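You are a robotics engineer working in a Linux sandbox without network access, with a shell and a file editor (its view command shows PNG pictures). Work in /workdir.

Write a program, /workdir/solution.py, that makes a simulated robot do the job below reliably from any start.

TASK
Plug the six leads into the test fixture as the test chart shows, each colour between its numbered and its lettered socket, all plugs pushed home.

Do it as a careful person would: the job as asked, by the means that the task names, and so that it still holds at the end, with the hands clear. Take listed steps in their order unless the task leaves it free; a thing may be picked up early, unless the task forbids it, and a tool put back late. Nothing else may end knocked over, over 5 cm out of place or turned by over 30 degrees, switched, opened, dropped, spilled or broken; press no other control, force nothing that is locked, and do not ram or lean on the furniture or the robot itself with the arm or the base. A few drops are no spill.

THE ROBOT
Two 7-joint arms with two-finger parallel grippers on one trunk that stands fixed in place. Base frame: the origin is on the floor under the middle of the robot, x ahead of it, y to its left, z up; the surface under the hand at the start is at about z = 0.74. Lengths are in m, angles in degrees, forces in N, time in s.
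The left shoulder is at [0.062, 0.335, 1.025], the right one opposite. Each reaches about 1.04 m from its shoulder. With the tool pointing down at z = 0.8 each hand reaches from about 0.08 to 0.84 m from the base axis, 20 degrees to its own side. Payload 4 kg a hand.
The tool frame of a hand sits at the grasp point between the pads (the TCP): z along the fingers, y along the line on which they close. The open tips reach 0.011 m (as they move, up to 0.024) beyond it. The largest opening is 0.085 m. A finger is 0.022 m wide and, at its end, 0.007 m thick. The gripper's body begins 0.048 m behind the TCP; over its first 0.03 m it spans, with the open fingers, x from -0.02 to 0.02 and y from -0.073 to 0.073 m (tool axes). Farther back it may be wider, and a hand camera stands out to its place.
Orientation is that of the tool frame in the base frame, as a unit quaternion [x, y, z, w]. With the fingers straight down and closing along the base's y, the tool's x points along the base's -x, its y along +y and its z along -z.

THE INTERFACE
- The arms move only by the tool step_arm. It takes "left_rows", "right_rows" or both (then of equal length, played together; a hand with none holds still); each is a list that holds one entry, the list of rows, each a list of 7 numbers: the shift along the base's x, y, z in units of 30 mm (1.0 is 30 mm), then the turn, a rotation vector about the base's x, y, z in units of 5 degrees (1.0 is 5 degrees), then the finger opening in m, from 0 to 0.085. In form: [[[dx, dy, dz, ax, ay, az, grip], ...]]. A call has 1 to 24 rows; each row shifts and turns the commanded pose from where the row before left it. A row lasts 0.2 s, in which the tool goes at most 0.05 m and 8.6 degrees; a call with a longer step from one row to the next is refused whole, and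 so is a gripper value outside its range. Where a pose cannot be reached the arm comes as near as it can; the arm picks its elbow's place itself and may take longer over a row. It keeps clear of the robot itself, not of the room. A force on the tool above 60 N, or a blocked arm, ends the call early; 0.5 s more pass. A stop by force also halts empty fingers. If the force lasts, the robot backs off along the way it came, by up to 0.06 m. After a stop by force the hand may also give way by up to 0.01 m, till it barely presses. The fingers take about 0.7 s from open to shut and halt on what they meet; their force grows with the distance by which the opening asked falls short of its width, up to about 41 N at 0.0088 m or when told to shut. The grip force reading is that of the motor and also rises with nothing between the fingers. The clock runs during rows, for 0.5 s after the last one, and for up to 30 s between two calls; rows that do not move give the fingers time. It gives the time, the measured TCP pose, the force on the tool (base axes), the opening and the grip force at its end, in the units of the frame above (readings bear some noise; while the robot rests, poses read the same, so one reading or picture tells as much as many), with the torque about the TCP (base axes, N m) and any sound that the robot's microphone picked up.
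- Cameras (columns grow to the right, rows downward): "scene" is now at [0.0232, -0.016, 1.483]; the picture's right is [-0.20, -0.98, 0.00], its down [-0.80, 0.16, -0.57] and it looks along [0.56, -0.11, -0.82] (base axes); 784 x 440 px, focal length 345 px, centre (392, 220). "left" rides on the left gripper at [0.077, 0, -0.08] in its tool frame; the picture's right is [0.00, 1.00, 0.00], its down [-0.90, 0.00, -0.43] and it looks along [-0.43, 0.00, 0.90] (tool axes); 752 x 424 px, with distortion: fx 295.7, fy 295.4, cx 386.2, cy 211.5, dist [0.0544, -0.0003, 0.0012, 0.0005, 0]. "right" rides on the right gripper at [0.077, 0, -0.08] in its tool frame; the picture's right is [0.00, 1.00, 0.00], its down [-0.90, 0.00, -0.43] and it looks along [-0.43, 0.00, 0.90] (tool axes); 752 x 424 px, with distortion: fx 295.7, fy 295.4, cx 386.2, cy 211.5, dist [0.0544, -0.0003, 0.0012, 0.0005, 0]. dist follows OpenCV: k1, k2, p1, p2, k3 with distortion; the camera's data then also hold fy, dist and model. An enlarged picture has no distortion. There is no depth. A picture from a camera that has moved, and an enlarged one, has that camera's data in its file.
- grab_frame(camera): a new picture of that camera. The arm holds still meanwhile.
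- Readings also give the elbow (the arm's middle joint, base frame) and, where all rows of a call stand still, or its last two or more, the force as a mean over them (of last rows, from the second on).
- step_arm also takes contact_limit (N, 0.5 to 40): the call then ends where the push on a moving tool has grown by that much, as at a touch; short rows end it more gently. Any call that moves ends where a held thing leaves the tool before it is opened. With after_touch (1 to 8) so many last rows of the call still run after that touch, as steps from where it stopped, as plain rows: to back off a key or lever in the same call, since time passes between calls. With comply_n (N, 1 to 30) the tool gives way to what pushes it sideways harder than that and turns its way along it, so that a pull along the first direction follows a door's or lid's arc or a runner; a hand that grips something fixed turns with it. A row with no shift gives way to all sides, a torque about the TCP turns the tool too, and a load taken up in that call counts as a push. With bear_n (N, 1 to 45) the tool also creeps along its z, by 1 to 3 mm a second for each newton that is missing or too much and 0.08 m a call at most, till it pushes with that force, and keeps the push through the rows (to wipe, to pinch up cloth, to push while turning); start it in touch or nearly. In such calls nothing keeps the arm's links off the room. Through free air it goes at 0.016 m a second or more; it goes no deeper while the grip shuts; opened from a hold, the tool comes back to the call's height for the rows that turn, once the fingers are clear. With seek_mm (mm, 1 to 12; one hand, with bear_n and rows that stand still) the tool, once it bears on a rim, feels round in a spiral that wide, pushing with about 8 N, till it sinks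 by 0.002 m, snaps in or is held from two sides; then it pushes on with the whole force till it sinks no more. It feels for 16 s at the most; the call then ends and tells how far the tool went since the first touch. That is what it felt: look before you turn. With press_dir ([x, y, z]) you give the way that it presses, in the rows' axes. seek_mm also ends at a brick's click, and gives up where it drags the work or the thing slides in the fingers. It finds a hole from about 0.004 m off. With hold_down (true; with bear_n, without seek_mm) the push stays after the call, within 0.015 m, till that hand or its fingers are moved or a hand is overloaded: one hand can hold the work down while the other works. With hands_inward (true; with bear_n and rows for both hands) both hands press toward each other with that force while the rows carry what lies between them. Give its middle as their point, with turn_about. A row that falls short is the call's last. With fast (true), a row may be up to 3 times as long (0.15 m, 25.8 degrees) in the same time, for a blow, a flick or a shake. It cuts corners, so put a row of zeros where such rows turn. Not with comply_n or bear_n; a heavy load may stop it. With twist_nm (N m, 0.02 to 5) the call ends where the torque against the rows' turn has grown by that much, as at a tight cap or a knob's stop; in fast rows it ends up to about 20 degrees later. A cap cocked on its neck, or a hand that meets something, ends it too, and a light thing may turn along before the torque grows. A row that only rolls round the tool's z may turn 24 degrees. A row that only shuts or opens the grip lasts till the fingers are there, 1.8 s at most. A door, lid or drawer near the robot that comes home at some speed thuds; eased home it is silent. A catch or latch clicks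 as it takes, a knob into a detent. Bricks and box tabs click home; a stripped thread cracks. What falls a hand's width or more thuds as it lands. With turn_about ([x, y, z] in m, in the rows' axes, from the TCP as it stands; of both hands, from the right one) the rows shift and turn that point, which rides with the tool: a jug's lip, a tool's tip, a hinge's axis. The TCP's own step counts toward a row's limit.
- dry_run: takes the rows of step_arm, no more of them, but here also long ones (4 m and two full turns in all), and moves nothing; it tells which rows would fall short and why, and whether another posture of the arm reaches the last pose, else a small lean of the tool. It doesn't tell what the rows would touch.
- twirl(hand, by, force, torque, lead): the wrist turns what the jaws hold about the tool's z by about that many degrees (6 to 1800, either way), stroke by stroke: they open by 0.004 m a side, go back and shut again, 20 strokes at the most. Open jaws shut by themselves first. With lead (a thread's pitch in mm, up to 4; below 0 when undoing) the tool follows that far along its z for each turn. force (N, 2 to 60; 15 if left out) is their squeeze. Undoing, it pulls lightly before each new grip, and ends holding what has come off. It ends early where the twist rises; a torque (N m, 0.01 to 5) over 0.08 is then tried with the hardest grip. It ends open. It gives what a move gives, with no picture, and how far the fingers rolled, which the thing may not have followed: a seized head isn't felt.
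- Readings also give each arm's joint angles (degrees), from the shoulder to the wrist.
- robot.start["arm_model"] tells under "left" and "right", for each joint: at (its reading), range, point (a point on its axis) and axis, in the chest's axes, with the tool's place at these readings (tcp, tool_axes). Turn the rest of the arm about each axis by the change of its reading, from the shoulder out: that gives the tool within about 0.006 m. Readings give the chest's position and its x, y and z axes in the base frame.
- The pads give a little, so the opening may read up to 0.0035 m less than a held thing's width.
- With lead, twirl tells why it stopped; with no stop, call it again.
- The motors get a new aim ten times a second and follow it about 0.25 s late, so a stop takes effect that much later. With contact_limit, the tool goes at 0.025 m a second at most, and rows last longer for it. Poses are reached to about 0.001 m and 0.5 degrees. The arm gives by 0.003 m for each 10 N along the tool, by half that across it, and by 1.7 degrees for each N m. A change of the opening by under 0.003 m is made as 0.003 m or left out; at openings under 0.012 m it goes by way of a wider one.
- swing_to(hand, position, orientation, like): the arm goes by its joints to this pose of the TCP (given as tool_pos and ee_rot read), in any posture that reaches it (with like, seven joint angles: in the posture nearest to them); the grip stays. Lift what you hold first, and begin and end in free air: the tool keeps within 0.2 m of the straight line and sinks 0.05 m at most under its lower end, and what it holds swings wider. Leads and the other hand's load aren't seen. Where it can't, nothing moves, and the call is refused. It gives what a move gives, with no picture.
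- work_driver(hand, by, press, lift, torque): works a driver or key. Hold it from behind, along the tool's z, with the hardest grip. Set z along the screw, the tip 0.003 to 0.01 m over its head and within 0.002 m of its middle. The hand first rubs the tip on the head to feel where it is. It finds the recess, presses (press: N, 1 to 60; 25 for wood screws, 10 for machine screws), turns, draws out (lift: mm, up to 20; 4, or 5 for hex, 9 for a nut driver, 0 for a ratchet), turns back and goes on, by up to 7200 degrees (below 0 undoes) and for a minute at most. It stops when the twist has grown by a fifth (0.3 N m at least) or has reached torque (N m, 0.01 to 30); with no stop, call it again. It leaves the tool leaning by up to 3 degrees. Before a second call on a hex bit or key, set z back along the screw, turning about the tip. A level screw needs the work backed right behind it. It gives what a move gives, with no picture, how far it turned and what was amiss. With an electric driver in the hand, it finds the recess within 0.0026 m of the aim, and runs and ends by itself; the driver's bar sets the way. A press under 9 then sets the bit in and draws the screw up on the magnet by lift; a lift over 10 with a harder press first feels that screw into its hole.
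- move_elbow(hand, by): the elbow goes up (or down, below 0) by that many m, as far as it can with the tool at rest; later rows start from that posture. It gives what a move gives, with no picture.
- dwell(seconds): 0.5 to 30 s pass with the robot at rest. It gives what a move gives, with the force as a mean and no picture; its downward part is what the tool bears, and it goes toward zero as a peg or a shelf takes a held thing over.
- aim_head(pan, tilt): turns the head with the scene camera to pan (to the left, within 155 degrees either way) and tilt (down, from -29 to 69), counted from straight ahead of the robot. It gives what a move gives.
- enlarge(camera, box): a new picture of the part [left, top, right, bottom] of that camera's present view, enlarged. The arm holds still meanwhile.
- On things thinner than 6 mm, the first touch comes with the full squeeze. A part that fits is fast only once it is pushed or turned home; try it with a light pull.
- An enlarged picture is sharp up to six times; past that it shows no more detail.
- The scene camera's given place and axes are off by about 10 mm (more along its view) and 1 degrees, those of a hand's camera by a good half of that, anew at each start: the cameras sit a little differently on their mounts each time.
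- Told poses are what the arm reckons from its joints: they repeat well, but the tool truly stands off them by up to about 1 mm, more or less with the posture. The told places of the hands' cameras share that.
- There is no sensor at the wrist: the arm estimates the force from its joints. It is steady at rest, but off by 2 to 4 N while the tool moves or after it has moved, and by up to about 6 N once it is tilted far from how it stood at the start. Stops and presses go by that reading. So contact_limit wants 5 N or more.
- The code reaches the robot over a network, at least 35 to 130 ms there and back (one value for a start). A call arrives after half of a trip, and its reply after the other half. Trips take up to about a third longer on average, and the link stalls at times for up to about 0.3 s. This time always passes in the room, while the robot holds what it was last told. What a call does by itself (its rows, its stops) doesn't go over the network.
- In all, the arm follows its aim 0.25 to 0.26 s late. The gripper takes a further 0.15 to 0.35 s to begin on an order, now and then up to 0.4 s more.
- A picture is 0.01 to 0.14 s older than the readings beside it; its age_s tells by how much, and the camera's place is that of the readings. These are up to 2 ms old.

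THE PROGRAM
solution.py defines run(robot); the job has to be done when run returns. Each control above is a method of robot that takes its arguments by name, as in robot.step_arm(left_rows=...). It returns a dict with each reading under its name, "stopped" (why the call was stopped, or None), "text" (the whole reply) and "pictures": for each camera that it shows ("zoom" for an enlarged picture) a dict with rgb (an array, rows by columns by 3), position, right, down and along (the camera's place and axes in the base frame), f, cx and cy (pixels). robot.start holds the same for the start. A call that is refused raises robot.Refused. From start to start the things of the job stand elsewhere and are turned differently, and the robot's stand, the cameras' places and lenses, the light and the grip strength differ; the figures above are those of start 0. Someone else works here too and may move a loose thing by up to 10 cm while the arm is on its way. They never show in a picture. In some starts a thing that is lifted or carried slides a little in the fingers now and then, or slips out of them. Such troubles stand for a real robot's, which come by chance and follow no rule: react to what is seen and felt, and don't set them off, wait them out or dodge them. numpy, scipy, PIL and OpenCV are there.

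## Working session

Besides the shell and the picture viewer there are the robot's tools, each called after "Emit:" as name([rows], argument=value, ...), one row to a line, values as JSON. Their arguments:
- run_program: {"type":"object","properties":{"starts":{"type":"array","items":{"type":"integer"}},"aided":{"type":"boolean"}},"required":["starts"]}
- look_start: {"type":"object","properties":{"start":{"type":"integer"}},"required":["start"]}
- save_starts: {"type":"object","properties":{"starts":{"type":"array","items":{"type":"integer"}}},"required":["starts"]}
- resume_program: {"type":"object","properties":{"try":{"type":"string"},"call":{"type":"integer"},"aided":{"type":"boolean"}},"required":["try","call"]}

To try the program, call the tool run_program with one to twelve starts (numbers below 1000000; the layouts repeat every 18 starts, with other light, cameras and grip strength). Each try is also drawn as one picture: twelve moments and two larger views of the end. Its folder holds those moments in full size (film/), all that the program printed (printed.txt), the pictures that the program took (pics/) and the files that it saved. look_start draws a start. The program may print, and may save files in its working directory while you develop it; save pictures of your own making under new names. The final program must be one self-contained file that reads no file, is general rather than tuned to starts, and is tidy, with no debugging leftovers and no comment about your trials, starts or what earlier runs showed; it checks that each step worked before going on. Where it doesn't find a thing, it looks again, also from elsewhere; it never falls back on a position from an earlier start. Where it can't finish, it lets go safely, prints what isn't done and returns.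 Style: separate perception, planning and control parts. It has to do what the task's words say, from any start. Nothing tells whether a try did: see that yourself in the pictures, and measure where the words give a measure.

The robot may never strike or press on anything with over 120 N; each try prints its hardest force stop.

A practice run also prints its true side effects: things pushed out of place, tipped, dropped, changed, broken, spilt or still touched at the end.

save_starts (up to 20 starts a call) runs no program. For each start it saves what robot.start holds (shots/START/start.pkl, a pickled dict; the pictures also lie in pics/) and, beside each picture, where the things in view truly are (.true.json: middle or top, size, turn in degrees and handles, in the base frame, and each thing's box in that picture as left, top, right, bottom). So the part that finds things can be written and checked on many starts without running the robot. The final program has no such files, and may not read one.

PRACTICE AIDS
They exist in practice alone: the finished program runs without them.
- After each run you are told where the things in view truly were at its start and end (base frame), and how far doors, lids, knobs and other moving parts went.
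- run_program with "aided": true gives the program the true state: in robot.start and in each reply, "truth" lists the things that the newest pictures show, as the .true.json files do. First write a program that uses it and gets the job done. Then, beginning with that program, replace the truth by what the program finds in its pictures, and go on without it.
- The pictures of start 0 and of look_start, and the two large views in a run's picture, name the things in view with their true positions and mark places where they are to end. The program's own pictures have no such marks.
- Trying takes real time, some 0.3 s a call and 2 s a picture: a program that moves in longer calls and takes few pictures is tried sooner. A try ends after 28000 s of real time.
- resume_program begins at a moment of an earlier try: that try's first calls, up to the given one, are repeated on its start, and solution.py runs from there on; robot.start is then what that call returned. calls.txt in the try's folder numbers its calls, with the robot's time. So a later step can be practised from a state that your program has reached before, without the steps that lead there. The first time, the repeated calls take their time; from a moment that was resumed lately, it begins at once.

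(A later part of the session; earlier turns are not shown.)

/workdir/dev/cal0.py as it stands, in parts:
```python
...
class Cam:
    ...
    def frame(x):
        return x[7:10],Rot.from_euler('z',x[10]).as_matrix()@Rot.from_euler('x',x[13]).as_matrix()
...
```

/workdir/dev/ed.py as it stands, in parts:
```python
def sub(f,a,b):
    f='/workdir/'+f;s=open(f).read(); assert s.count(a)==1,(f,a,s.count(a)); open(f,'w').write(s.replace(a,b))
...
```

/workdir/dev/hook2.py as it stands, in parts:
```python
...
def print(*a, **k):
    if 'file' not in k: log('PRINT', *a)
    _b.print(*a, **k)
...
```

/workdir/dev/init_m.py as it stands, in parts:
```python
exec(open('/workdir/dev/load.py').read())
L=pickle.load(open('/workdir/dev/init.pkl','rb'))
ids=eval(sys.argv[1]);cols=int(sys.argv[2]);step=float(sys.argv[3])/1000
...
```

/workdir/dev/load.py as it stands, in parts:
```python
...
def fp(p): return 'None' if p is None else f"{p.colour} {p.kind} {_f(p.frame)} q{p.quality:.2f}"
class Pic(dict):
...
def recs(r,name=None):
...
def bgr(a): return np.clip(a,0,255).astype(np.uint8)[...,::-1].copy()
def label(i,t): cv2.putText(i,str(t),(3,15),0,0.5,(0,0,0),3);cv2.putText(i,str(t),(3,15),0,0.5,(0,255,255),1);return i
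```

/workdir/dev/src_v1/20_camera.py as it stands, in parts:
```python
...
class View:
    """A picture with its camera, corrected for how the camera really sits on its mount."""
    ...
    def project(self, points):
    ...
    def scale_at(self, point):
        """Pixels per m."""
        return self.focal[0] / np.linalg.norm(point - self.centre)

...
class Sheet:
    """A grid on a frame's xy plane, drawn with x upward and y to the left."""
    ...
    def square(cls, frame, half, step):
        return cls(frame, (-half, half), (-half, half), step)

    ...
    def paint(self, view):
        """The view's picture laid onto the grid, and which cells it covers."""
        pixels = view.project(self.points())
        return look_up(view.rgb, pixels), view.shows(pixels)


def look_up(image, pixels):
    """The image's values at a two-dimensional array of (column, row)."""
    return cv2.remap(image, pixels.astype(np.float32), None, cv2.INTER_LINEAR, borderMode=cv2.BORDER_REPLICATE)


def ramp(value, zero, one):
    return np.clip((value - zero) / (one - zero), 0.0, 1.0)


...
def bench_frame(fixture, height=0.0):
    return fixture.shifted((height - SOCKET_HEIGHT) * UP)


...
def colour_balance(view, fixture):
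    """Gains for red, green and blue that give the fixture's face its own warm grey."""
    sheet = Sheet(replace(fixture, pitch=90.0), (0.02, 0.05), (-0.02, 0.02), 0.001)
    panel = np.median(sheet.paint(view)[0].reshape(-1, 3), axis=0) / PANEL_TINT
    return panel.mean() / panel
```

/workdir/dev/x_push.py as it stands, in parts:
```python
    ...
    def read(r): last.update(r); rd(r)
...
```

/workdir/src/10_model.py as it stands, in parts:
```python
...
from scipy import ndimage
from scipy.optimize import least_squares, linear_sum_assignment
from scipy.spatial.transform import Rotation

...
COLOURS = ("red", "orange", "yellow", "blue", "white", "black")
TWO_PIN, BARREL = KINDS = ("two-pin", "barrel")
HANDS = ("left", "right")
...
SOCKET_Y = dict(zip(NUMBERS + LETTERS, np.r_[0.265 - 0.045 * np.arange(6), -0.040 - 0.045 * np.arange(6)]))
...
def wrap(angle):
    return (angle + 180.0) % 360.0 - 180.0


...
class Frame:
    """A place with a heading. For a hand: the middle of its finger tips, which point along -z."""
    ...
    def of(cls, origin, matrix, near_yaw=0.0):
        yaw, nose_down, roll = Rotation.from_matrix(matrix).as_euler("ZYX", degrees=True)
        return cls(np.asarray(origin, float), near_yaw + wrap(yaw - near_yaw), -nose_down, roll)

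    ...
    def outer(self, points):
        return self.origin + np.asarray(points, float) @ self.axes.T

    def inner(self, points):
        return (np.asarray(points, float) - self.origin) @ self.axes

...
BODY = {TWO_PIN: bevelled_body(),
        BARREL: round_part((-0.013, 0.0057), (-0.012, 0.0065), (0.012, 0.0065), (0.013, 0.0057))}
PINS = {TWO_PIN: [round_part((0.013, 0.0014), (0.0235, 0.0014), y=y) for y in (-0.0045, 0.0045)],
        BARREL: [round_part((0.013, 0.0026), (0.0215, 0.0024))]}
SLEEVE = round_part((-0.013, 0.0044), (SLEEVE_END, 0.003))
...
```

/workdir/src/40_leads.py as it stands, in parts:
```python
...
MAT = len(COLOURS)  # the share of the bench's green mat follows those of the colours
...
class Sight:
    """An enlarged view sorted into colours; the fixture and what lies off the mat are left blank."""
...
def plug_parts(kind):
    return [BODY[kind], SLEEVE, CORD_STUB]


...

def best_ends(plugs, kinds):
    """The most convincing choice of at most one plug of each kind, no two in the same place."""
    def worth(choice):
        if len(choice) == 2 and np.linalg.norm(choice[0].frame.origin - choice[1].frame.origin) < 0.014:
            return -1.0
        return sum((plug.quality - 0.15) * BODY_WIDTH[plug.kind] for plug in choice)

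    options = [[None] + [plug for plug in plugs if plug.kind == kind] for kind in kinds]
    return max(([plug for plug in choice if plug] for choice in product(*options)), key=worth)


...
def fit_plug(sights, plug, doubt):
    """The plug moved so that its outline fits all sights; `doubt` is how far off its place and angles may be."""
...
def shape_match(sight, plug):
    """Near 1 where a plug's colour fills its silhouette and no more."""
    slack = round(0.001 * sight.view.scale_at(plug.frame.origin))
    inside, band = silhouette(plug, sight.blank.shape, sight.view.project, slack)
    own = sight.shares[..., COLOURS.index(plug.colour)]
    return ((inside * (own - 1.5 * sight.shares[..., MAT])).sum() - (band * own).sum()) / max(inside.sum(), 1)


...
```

```bash
cd /workdir && cat > dev/unseen.py <<'E'
exec(open('/workdir/dev/load.py').read())
import json,re
out=[]
for d in sorted(glob.glob('/workdir/runs/009_*')):
    r=os.path.basename(d)
    files=sorted((f for f in glob.glob(d+'/pics/*.png') if not os.path.basename(f).startswith('000')),key=lambda f:int(os.path.basename(f).split('_')[0]))
    cal=[o for n,c,o,t in recs(r,'calibrate') if len(o[0][0])>1]
    H={}
    for h,o in zip(HANDS,cal):
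        m,fx,e=o[2]; H[h]=(m,fx,colour_balance(View(o[0][0][0],m),fx))
    lay={c:(o,t) for n,c,o,t in recs(r,'layout')}
    L=open(d+'/log.txt').read().split('\n'); cur=None
    for l in L:
        if '=====' in l: cur=l.split()
        if 'inspect raised' in l:
            c=int(cur[0][1:]); o,t=lay[c]; hand=cur[3]; plug=o[4][cur[4],cur[5]]; n0=o[0][-1].view.picture['n']
            m,fx,bal=H[hand]; views=[]
            for f in files[n0+1:n0+4]:
                j=json.load(open(f[:-3]+'json'))
                if j['position'][2]>1.3: break
                views.append((f,{k:np.array(v) for k,v in j.items()}))
            out.append(dict(run=r,call=c,hand=hand,plug=plug,mount=m,fx=fx,bal=bal,views=views,truth=t.get(f'{plug.colour} {plug.kind} plug')))
pickle.dump(out,open('/workdir/dev/unseen.pkl','wb'))
last=None
for i,u in enumerate(out):
    t=u['truth']; p=u['plug']; key=(u['run'],p.name,tuple(np.round(p.frame.origin*50)))
    if key==last: continue
    last=key
    print(i,u['run'][9:],u['call'],u['hand'][0],p.colour,p.kind[0],np.round(u['fx'].inner(p.frame.origin)[:2]*1000),p.frame.yaw,f'q{p.quality:.2f}',len(u['views']),None if t is None else (np.round((p.frame.origin-t['centre'])*1000),round(wrap(t['yaw']+90)),t.get('tilt')))
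E
python3 dev/unseen.py
```

```text
0 1 579 l black t [-116.   88.] 0.0 q0.82 3 (array([ 4.,  0., -8.]), -10, 100)
1 1 824 r black t [-124.  104.] 30.0 q0.24 3 (array([-0., -3., -4.]), 23, 67)
4 10 474 l yellow b [-145.  -86.] 165.0 q0.37 3 (array([-2.,  1., -4.]), -49, 63)
5 10 574 r yellow b [-155.  -93.] -30.0 q0.54 3 (array([ 1.,  0., -4.]), -62, 68)
11 12 1021 r black t [-86. -86.] -60.0 q0.21 3 (array([ 4.,  2., -7.]), -67, 71)
15 14 558 r orange b [-397. -369.] -90.0 q0.71 1 (array([-339., -380.,   -0.]), -18, 90)
23 15 505 l yellow b [-146.   18.] 142.5 q0.70 3 (array([12., -7., -9.]), -149, 43)
31 15 913 r black t [-102. -332.] -7.5 q0.20 3 (array([-1., -3., -2.]), -13, 90)
34 8 545 r orange b [ -56. -113.] -127.5 q0.59 3 (array([ 10.,  -2., -10.]), -67, 38)
36 8 683 l black b [-174.  416.] -22.5 q0.58 3 (array([-1.,  1., -0.]), -25, 90)
37 8 731 r yellow b [-91. -62.] 157.5 q0.27 3 (array([-5.,  1.,  1.]), -14, 90)
40 8 776 l black b [-186.  482.] -7.5 q0.57 3 (array([-1.,  1., -0.]), -10, 90)
41 8 791 r orange b [-393. -318.] 90.0 q0.58 1 (array([-298., -245.,   -4.]), -119, 62)
42 8 800 l yellow b [-89. -65.] 150.0 q0.41 3 (array([-2.,  1.,  1.]), -16, 90)
43 8 815 l black b [-188.  479.] -7.5 q0.56 3 (array([-1.,  1., -0.]), -10, 90)
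44 8 830 l orange b [-393. -322.] 90.0 q0.58 0 (array([-296., -246.,   -5.]), -122, 62)
45 8 866 l yellow b [-150.  -81.] 0.0 q0.86 3 (array([-1., -0., -0.]), -2, 90)
46 8 881 r orange b [-91. -79.] -45.0 q0.65 3 (array([ 2.,  1., -3.]), -50, 74)
47 8 896 l black b [-209.  426.] -30.0 q0.67 3 (array([-2.,  1., -0.]), -29, 90)
48 8 911 r orange b [-91. -79.] -45.0 q0.65 3 (array([ 2.,  1., -3.]), -50, 74)
49 8 926 l black b [-195.  437.] -22.5 q0.61 3 (array([-1., -0., -0.]), -20, 90)
50 8 941 r orange b [-91. -79.] -45.0 q0.65 3 (array([ 2.,  1., -3.]), -50, 74)
52 9 376 l red t [-255.  198.] 97.5 q0.96 1 (array([0., 0., 1.]), 97, 90)
55 9 403 r orange b [-70. -18.] 37.5 q0.76 3 (array([ 1., -1., -4.]), 29, 68)
56 9 418 l red t [-255.  198.] 97.5 q0.96 1 (array([0., 0., 1.]), 97, 90)
57 9 427 l orange b [-68. -20.] 37.5 q0.77 3 (array([ 1., -1., -4.]), 29, 68)
58 9 442 l red t [-255.  198.] 97.5 q0.96 1 (array([0., 0., 1.]), 97, 90)
59 9 451 l yellow b [-24. -87.] 0.0 q0.56 3 (array([-4.,  0., -0.]), 1, 90)
60 9 777 l yellow t [-106.  126.] 45.0 q0.69 3 (array([ 0.,  2., -4.]), 35, 64)
62 9 1025 l black t [-73. -16.] -15.0 q0.62 3 (array([ 2.,  3., -4.]), 162, 90)
65 9 1129 l black b [-142.  -21.] -37.5 q0.23 3 (array([-70.,  70.,  -0.]), -45, 90)
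66 9 1144 r black t [-73. -10.] -37.5 q0.69 3 (array([ 1.,  2., -4.]), 146, 90)
67 9 1159 r black b [-144.  -19.] -37.5 q0.24 3 (array([-70.,  70.,  -0.]), -45, 90)
```

```bash
cd /workdir && cat > dev/unseen_v.py <<'E'
exec(open('/workdir/dev/load.py').read())
U=pickle.load(open('/workdir/dev/unseen.pkl','rb'))
ims=[]
for i in eval(sys.argv[1]):
    u=U[i]
    for f,j in u['views'][:2]:
        v=View(Pic(j,file=f),u['mount'],u['bal'])
        sh=Sheet.square(Frame(u['plug'].frame.origin),0.055,0.00046)
        p,m=sh.paint(v);p[~m]=0
        ims.append(label(bgr(p),f"{i} {u['plug'].colour} {u['plug'].kind[0]}"))
    if len(ims)%2: ims.append(ims[0]*0)
while len(ims)%8: ims.append(ims[0]*0)
cv2.imwrite('/workdir/dev/a.png',np.vstack([np.hstack(ims[i:i+8]) for i in range(0,len(ims),8)]))
E
python3 dev/unseen_v.py '[0,1,4,5,11,23,31,34,36,37,40,45,46,52,55,59,60,62,65,66]'
```

```text
(no output)
```

View /workdir/dev/a.png

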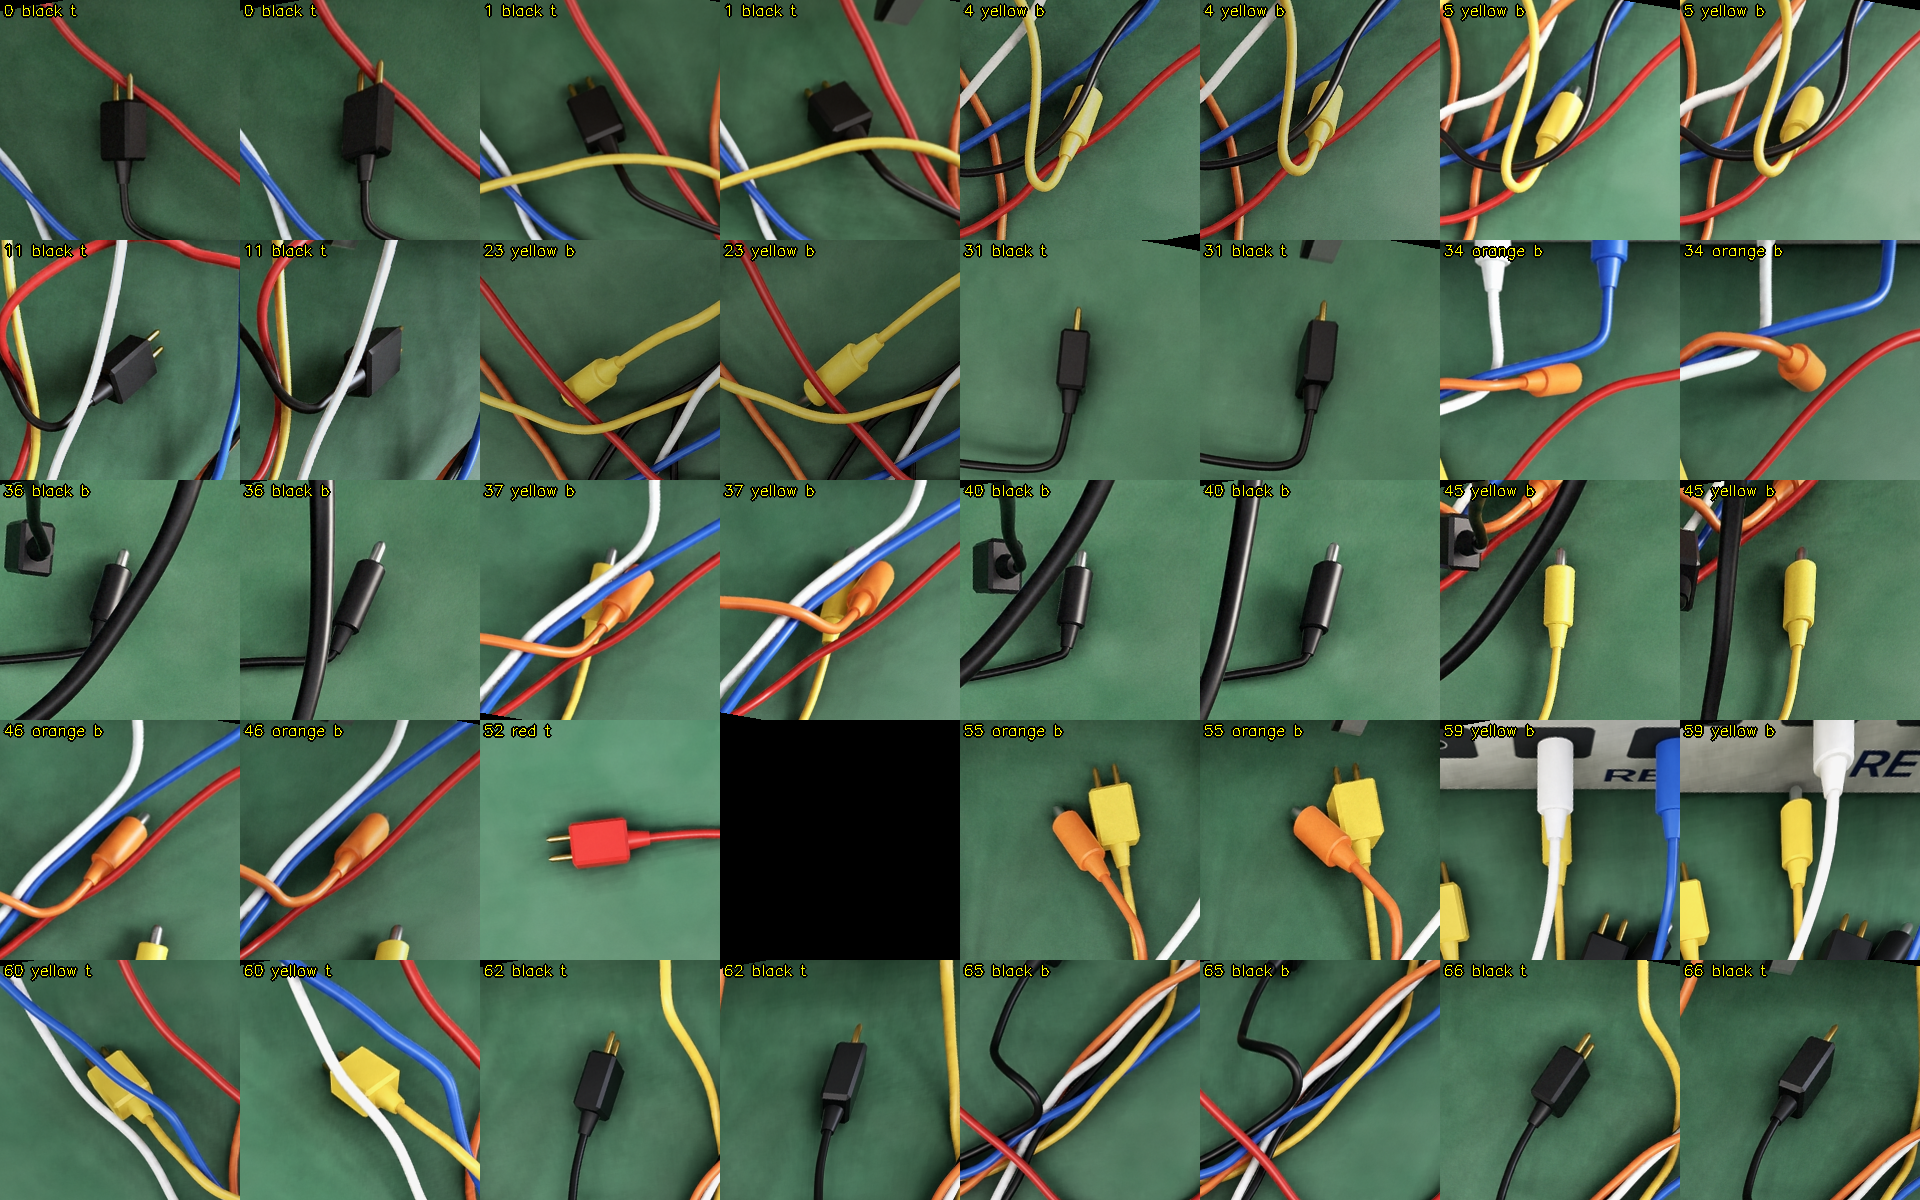

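```bash
cd /workdir
cat > dev/t_order.py <<'E'
exec(open('/workdir/dev/load.py').read())
from functools import lru_cache
L=pickle.load(open('/workdir/dev/init.pkl','rb'))
CH={(c,k):s for c,ss in {'yellow':'1A','blue':'2C','white':'3B','red':'4E','black':'5F','orange':'6D'}.items() for k,s in zip(KINDS,ss)}
P=pickle.load(open('/workdir/dev/initp.pkl','rb'))
def course(ends,seated,bend):
    roots=np.array([e-(0.05*s,0) for e,s in zip(ends,seated)]); length=0.575-0.05*sum(seated)
    mid=roots.mean(0); half=(roots[0]-roots[1])/2; c=np.linalg.norm(half)+1e-9; a=max(length/2,c); u=half/c; v=np.array([-u[1],u[0]])
    t=np.linspace(0,2*np.pi,72,endpoint=False)[:,None]
    ring=mid+a*np.cos(t)*u+np.sqrt(a*a-c*c)*np.sin(t)*v
    ap=ring[np.linalg.norm(ring-bend,axis=1).argmin()] if not all(seated) else ring[ring[:,0].argmin()]
    pts=[ends[0],roots[0],ap,roots[1],ends[1]]
    return np.vstack([np.linspace(p,q,n) for p,q,n in zip(pts,pts[1:],(5,30,30,5))]).reshape(2,35,2)
for s,(views,fx,e) in sorted(L.items()):
    pl=P[s]; names=sorted(pl); pos={n:fx.inner(pl[n].frame.origin)[:2] for n in names}; sock={n:np.array([0,SOCKET_Y[CH[n]]]) for n in names}
    bend={c:np.mean([fx.inner(pl[c,k].frame.outer([-0.28,0,0]))[:2] for k in KINDS],0) for c in COLOURS}
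    @lru_cache(None)
    def crs(c,st): return course([sock[c,k] if x else pos[c,k] for k,x in zip(KINDS,st)],st,bend[c])
    def gap(a,b): return np.linalg.norm(a.reshape(-1,1,2)-b.reshape(-1,2),axis=-1).min()
    @lru_cache(None)
    def pair(n,own,c,st):
        e=KINDS.index(n[1]); tr=abs(sock[n][1]-pos[n][1]); half=crs(n[0],own)[e]; k=crs(c,st)
        loose=[pos[c,kk] for kk,x in zip(KINDS,st) if not x and (c,kk)!=n]
        if c==n[0]:
            if any(st): return 1.5*ramp(gap(pos[n],k[1-e]),.03,.012)
            o=loose[0]
            return 2*ramp((o[1]-sock[n][1])*np.sign(pos[n][1]-o[1]),0,.08)+3*ramp(np.linalg.norm(sock[n]-o),.3,.46)
        t=0.3*sum((p[1]-pos[n][1])*(p[1]-sock[n][1])<0 for p in loose)
        cross=gap(half,k)<0.008
        if any(st): t+=3*ramp(gap(pos[n],k),.04,.015)+cross*(.2+tr/.3)*(0.6 if any(own) else 1.8)
        if not any(own): t+=2*sum(gap(p,half)<.02 for p in loose)
        t+=cross*len(loose)*tr/.4
        return t
    def cost(n,done):
        st={c:tuple((c,k) in done for k in KINDS) for c in COLOURS}
        return sum(pair(n,st[n[0]],c,st[c]) for c in COLOURS)
    @lru_cache(None)
    def best(done):
        if len(done)==len(names): return 0,()
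        return min(((cost(n,done)+best(done|{n})[0],(n,)+best(done|{n})[1]) for n in names if n not in done))
    t,seq=best(frozenset()); out=[]
    for i,n in enumerate(seq):
        done=seq[:i]; st={c:tuple((c,k) in done for k in KINDS) for c in COLOURS}; e=KINDS.index(n[1])
        d=min([gap(pos[n],crs(c,st[c])[1-e] if c==n[0] else crs(c,st[c])) for c in COLOURS if any(st[c])]+[1]); ov=sum(gap(crs(n[0],st[n[0]])[e],crs(c,st[c]))<.008 for c in COLOURS if any(st[c]) and c!=n[0])
        out.append(('k' if n[0]=='black' else n[0][0])+n[1][0].upper()+'^'*ov+(f'({d*1000:.0f})' if d<0.035 else ''))
    print(s,round(t,1),*out)
E
python3 dev/t_order.py
```

```text
0 16.1 oT wT yT yB bB wB^(25) bT kB oB^^^(21) kT^(32) rT rB
1 11.2 kB oT wT yB oB(31) yT^(12) kT(15) bB wB^(25) bT rT rB
2 13.8 oT wT yB oB(33) yT^(6) wB^ kT(20) bB bT^ kB rT rB
3 12.0 kB yB oB wT yT^(32) kT bB oT^ wB^(23) bT rT rB
4 12.5 oT wT yB kB bB oB(32) yT^^(8) kT^(35) wB^(29) bT rT rB
5 13.5 oT wT yT yB kT bB bT kB oB^^^(24) wB^^ rT rB
6 13.6 wT yB oB kT(25) kB bB oT wB rT rB yT^^^^(19) bT(33)
7 16.4 bB kB yB^ oB oT wT yT^^(7) kT^ wB^(27) bT^ rT rB(34)
8 13.6 kB wT yT yB oB^ oT^ kT^ bB wB^(12) bT rT rB
9 12.8 yB oB oT wT yT^(19) kT(21) bB wB^(27) bT kB rT rB
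10 11.0 kB wT yB yT kT oB bB oT^^ wB^(19) bT rT rB
11 12.6 kB oT wT yB^ bB oB yT^^(6) kT^ wB^(30) bT rT rB(33)
12 15.0 kB oT wT yT kT oB^^(23) yB^ bB wB^(5) bT rT rB
13 15.3 kB oB wT yB^ kT bB oT^ wB rT rB yT^^^^(4) bT
14 15.8 wT yT yB oB kB oT^ kT(13) bB wB^(14) bT rT rB
15 13.9 yB oB oT wB wT rT yT^^(12) kB kT^(10) bB bT rB
16 13.0 kB bB wT yB^ oB oT yT^^(22) kT^(33) wB^(21) bT rT rB
```

```bash
cd /workdir && cat dev/ed.py && cp -r src dev/src_v2 && cat > /tmp/e.py <<'E'
exec(open('/workdir/dev/ed.py').read())
sub('src/40_leads.py','''def best_ends(plugs, kinds):''','''def surface_patches(kind, count=160):
    """Points spread over a plug's coloured parts, and for each its outward normal times the area that it stands for."""
    hulls = [ConvexHull(part) for part in plug_parts(kind)]
    corners = np.vstack([hull.points[hull.simplices] for hull in hulls])
    normals = np.vstack([hull.equations[:, :3] for hull in hulls])
    areas = np.linalg.norm(np.cross(*np.moveaxis(corners[:, 1:] - corners[:, :1], 1, 0)), axis=1) / 2
    random = np.random.default_rng(0)
    faces = random.choice(len(areas), 60 * count, p=areas / areas.sum())
    dots = np.c_[np.einsum("nc,nck->nk", random.dirichlet(np.ones(3), len(faces)), corners[faces]), 0.004 * normals[faces]]
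    patches, members = kmeans2(dots, dots[:count], minit="matrix")
    return patches[:, :3], patches[:, 3:] / 0.004 * np.bincount(members)[:, None] * areas.sum() / len(dots)


SURFACE = {kind: surface_patches(kind) for kind in KINDS}


def search_plug(sights, plug, bench_z):
    """The plug turned any way up, and moved a little, so that it covers the most of its colour in all sights."""
    points, areas = SURFACE[plug.kind]
    gains = [sight.shares[..., COLOURS.index(plug.colour)] - 1.5 * sight.shares[..., MAT] for sight in sights]
    corners = np.vstack([BODY[plug.kind], SLEEVE, *PINS[plug.kind]])

    def placed(states):
        turns = Rotation.from_euler("ZYX", states[:, 3:] * (1, -1, 1), degrees=True).as_matrix()
        return np.c_[states[:, :2], bench_z - (turns[:, 2] @ corners.T).min(1) + states[:, 2].clip(0)], turns

    def worth(states, blur):
        origins, turns = placed(states)
        dots = origins[:, None] + points @ turns.transpose(0, 2, 1)
        covered = 0.0
        for sight, gain in zip(sights, gains):
            toward = sight.view.centre - plug.frame.origin
            facing = (toward / np.linalg.norm(toward) @ turns @ areas.T).clip(0)
            gain = cv2.GaussianBlur(gain, (0, 0), blur * sight.view.scale_at(plug.frame.origin))
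            covered += (facing * look_up(gain, sight.view.project(dots))).sum(1) / len(sights)
        return 1e6 * covered - 1000 * states[:, 2].clip(0) - 0.1 * np.abs(states[:, 4:]).sum(1)

    random = np.random.default_rng(0)
    spread = np.array([0.006, 0.006, 0.006, 40.0, 25.0, 45.0 * (plug.kind == TWO_PIN)])
    states = np.r_[plug.frame.origin[:2], np.zeros(4)] + spread * random.normal(size=(1500, 6)) * (1, 1, 1, 9, 1, 1)
    scores = worth(states, 0.0015)
    for kept, step in zip((150, 100, 60, 30, 15, 8, 4, 2, 1), 0.4 * 0.78 ** np.arange(9)):
        changes = step * spread * random.normal(size=(kept, 450 // kept + 4, 6))
        changes[:, 0] = 0
        tries = states[np.argsort(-scores)[:kept], None] + changes
        scores = worth(tries.reshape(-1, 6), 0.003 * step).reshape(kept, -1)
        states, scores = tries[np.arange(kept), scores.argmax(1)], scores.max(1)
    return replace(plug, frame=Frame.of(*(part[0] for part in placed(states))))


def best_ends(plugs, kinds):''')
sub('src/10_model.py','''from scipy.optimize import least_squares, linear_sum_assignment
''','''from scipy.cluster.vq import kmeans2
from scipy.optimize import least_squares, linear_sum_assignment
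from scipy.spatial import ConvexHull
''')
E
python3 /tmp/e.py; cat > dev/t_search.py <<'E'
exec(open('/workdir/dev/load.py').read())
U=pickle.load(open('/workdir/dev/unseen.pkl','rb'))
ims=[]
def show(s,plugs,t,c):
    i=bgr(s.view.rgb)
    for p,col in plugs:
        for part in plug_parts(p.kind)+PINS[p.kind]:
            cv2.polylines(i,[cv2.convexHull(np.int32(s.view.project(p.frame.outer(part))*16))],True,col,1,cv2.LINE_AA,4)
    m=s.view.project(c);r=int(0.04*s.view.scale_at(c))
    return label(cv2.resize(cv2.getRectSubPix(i,(2*r,2*r),tuple(map(float,m))),(240,240),interpolation=cv2.INTER_AREA),t)
for i in eval(sys.argv[1]):
    u=U[i];S=[Sight(View(Pic(j,file=f),u['mount'],u['bal']),u['fx']) for f,j in u['views']]
    bz=bench_frame(u['fx']).origin[2];t0=time.time()
    p=search_plug(S,u['plug'],bz);t1=time.time()-t0
    q=fit_plug(S,p,LYING_DOUBT);t=u['truth']
    o=fit_plug(S,search_plug(S,replace(p,kind=KINDS[p.kind==TWO_PIN]),bz),LYING_DOUBT)
    print(i,fp(q),np.round([shape_match(s,q) for s in S],2),'other',np.round([shape_match(s,o) for s in S],2),f'{t1:.1f}s',np.round((q.frame.origin-t['centre'])*1000,1),round(wrap(t['yaw']+90)),t['tilt']-90)
    ims+=[show(s,[(q,(255,0,255))],i,q.frame.origin) for s in (S*2)[:2]]
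while len(ims)%8: ims.append(ims[0]*0)
cv2.imwrite('/workdir/dev/a.png',np.vstack([np.hstack(ims[i:i+8]) for i in range(0,len(ims),8)]))
E
python3 dev/t_search.py '[0,1,4,5,11,23,31,34,36,37,40,45,46,52,55,59,60,62,65,66]'
```

```text
def sub(f,a,b):
    f='/workdir/'+f;s=open(f).read(); assert s.count(a)==1,(f,a,s.count(a)); open(f,'w').write(s.replace(a,b))
def between(f,a,b,new):
    f='/workdir/'+f;s=open(f).read(); assert s.count(a)==1,(f,a,s.count(a)); i=s.index(a); j=s.index(b,i+1) if b else len(s); open(f,'w').write(s[:i]+new+s[j:])
0 black two-pin (551.8 74.7 752.1 | -0.5 7.5 -57.3) q0.25 [0.91 0.88 0.25] other [0.27 0.39 0.12] 0.1s [-2.2 -1.3 -1.9] -10 10
1 black two-pin (546.7 93.7 754.7 | -164.9 37.0 -62.5) q0.61 [0.61 0.66 0.66] other [0.4  0.6  0.29] 0.1s [-5.3 -3.3  4.7] 23 -23
4 yellow barrel (482.3 -146.3 751.8 | -18.1 -26.5 -0.1) q0.48 [0.48 0.54 0.79] other [0.5  0.44 0.55] 0.1s [-0.7  0.7  0.8] -49 -27
5 yellow barrel (467.4 -152.6 749.0 | -24.6 -17.7 -0.2) q0.46 [0.65 0.63 0.46] other [0.47 0.33 0.53] 0.1s [-0.6  0.4 -2. ] -62 -22
11 black two-pin (582.5 -99.9 754.1 | -45.3 -23.7 -7.3) q0.25 [0.74 0.44 0.25] other [0.37 0.17 0.17] 0.1s [-1.5 -0.9  0.1] -67 -19
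23 yellow barrel (466.8 -38.3 756.7 | 117.7 -45.8 0.0) q0.77 [0.79 0.77 0.8 ] other [0.54 0.72 0.31] 0.1s [-0.2 -2.3  0.7] -149 -47
31 black two-pin (520.3 -390.3 748.9 | -5.5 0.1 90.6) q0.40 [0.88 0.57 0.4 ] other [0.91 0.83 0.76] 0.1s [-2.7 -0.3 -0.1] -13 0
34 orange barrel (558.0 -220.2 758.2 | -75.3 -51.2 0.1) q0.76 [0.89 0.91 0.76] other [0.66 0.62 0.71] 0.1s [-1.   0.8  1.2] -67 -52
36 black barrel (447.0 311.8 761.1 | 135.7 78.8 -0.3) q-0.66 [-0.66  0.45  0.83] other [ 0.11 -0.28  0.62] 0.1s [-7.   5.8 14.1] -25 0
37 yellow barrel (536.6 -173.6 745.5 | -13.5 0.4 -0.2) q0.19 [0.19 0.29 0.28] other [0.07 0.12 0.23] 0.1s [-1.4  0.4 -0.5] -14 0
40 black barrel (437.3 375.3 756.5 | -8.4 23.5 -0.0) q-0.13 [ 0.34  0.53 -0.13] other [ 0.3   0.19 -0.19] 0.1s [-5.7  3.3  9.5] -10 0
45 yellow barrel (477.4 -189.8 747.2 | -2.4 0.4 -0.0) q-1.36 [ 0.83  0.91 -1.36] other [ 0.83  0.87 -0.95] 0.1s [0.4 0.2 0.2] -2 0
46 orange barrel (529.9 -190.0 749.4 | -39.1 -15.1 0.2) q0.61 [0.81 0.81 0.61] other [0.69 0.58 0.62] 0.1s [-1.1  1.  -0.6] -50 -16
52 red two-pin (367.2 290.0 749.6 | 93.4 -15.8 -0.3) q0.96 [0.96] other [0.57] 0.1s [-1.8 -0.   3.6] 97 0
55 orange barrel (554.6 72.1 751.2 | 32.5 -21.3 0.1) q0.87 [0.87 0.89 0.87] other [0.84 0.81 0.77] 0.1s [-0.4 -0.9  0.2] 29 -22
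59 yellow barrel (602.4 5.8 745.5 | 1.5 0.8 -0.1) q0.30 [0.3  0.89 0.91] other [0.32 0.63 0.57] 0.1s [-1.6  1.8 -1.5] 1 0
60 yellow two-pin (514.9 217.3 750.7 | 34.6 -26.2 -0.6) q0.69 [0.69 0.75 0.76] other [0.16 0.77 0.27] 0.1s [-3.1  1.3 -0.3] 35 -26
62 black two-pin (547.4 76.3 749.1 | -17.0 -1.9 79.9) q0.55 [0.55 0.77 0.88] other [0.84 0.84 0.12] 0.1s [-1.6  3.3 -1.9] 162 0
65 black barrel (459.8 89.3 752.3 | 131.6 7.4 -0.2) q-0.23 [-0.1  -0.02 -0.23] other [0.23 0.25 0.16] 0.1s [-92.2  88.3   5.3] -45 0
66 black two-pin (550.9 79.6 750.5 | -33.0 -1.8 80.2) q0.51 [0.51 0.53 0.9 ] other [0.82 0.74 0.56] 0.1s [-1.1  1.6 -0.5] 146 0
```

View /workdir/dev/a.png

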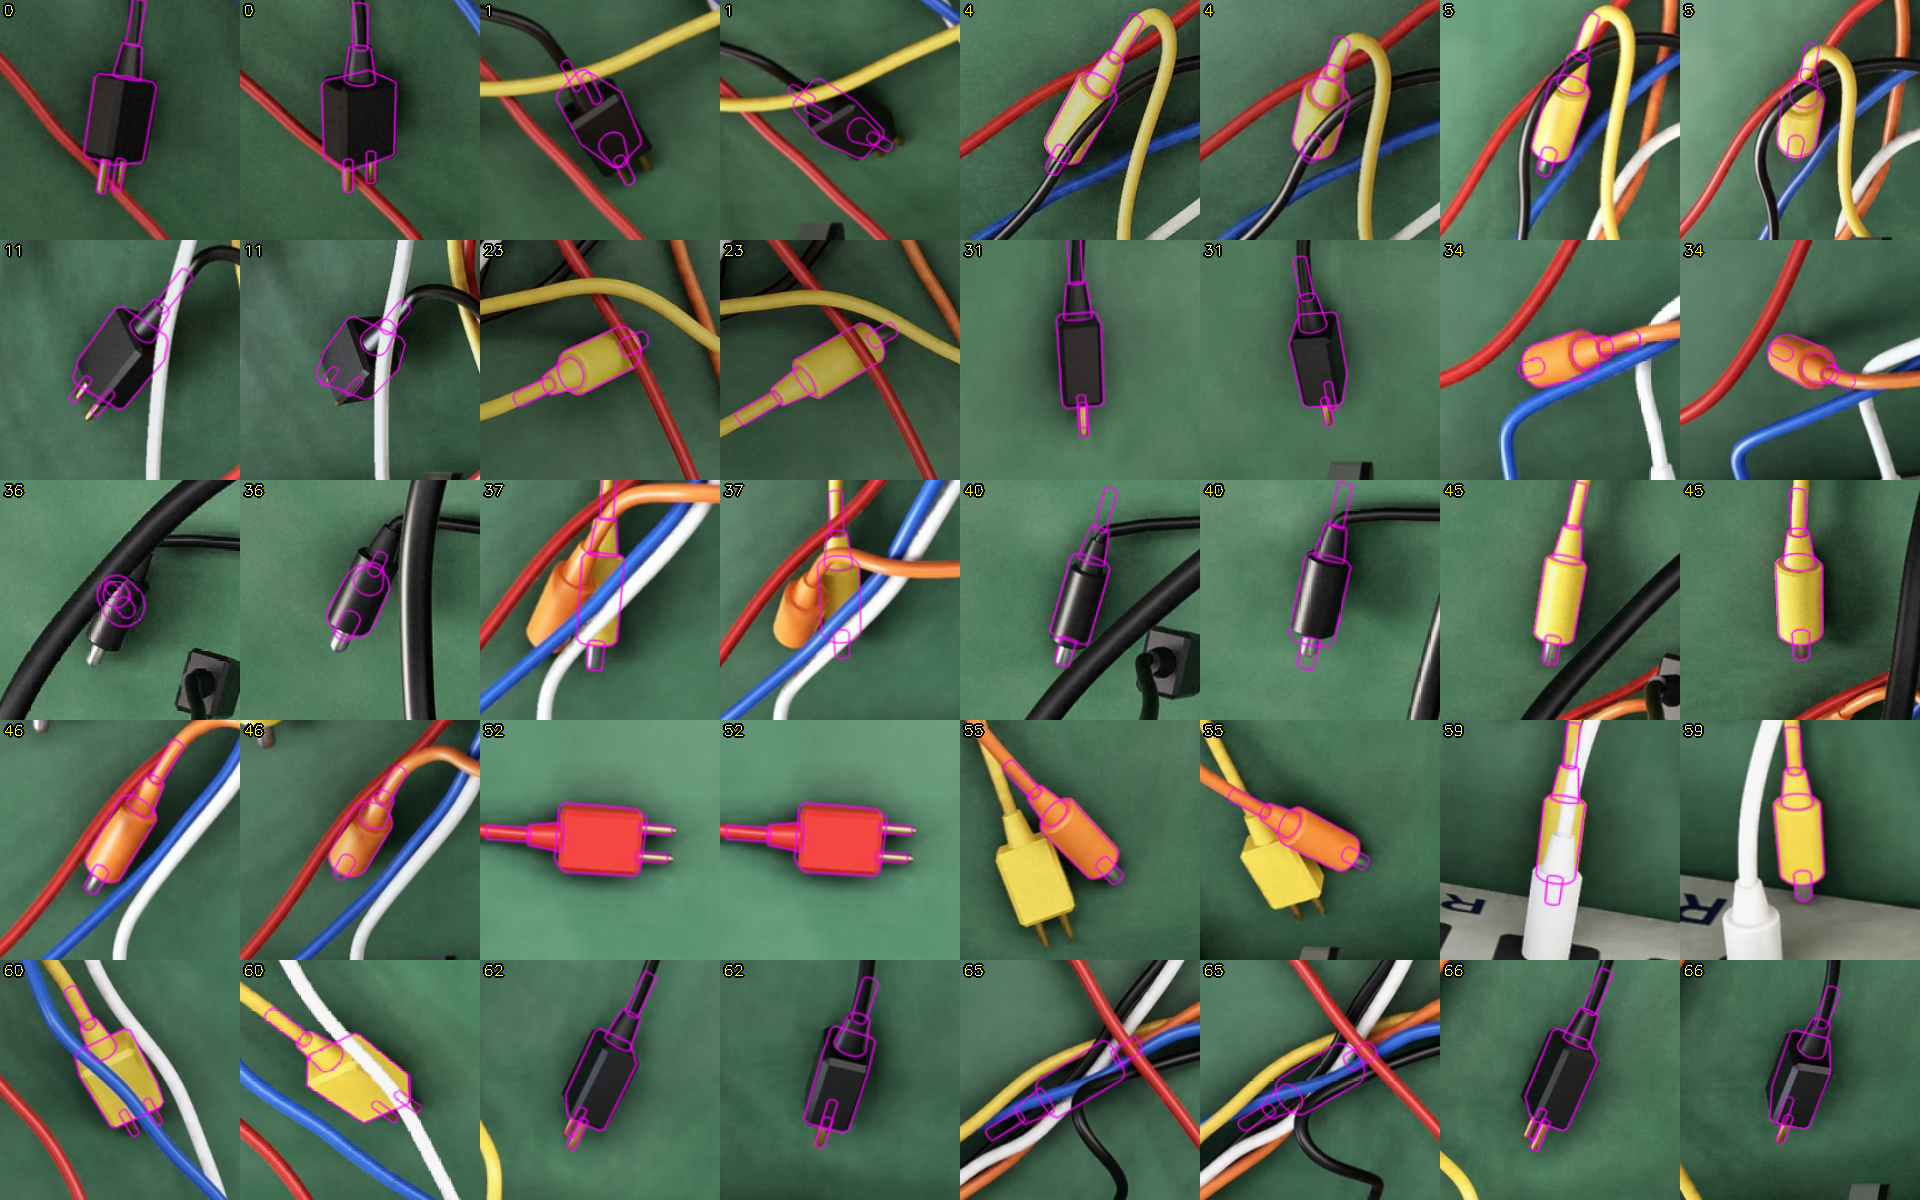

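```bash
cd /workdir && cat > dev/t_sh.py <<'E'
exec(open('/workdir/dev/load.py').read())
U=pickle.load(open('/workdir/dev/unseen.pkl','rb'))
ims=[];PAL=np.array([[255,0,0],[255,140,0],[255,255,0],[0,0,255],[255,255,255],[120,0,160],[0,90,0]])
for i in eval(sys.argv[1]):
    u=U[i];S=[Sight(View(Pic(j,file=f),u['mount'],u['bal']),u['fx']) for f,j in u['views']];c=np.array(u['truth']['centre'])
    for s in S:
        m=s.view.project(c);r=int(0.035*s.view.scale_at(c))
        for im in (np.sqrt(s.view.rgb/255)*330,s.shares@PAL):
            ims.append(label(cv2.resize(cv2.getRectSubPix(bgr(im),(2*r,2*r),tuple(map(float,m))),(240,240),interpolation=cv2.INTER_AREA),i))
cv2.imwrite('/workdir/dev/a.png',np.vstack([np.hstack(ims[i:i+6]) for i in range(0,len(ims),6)]))
E
python3 dev/t_sh.py '[0,1,11,31,66]'
```

```text
(no output)
```

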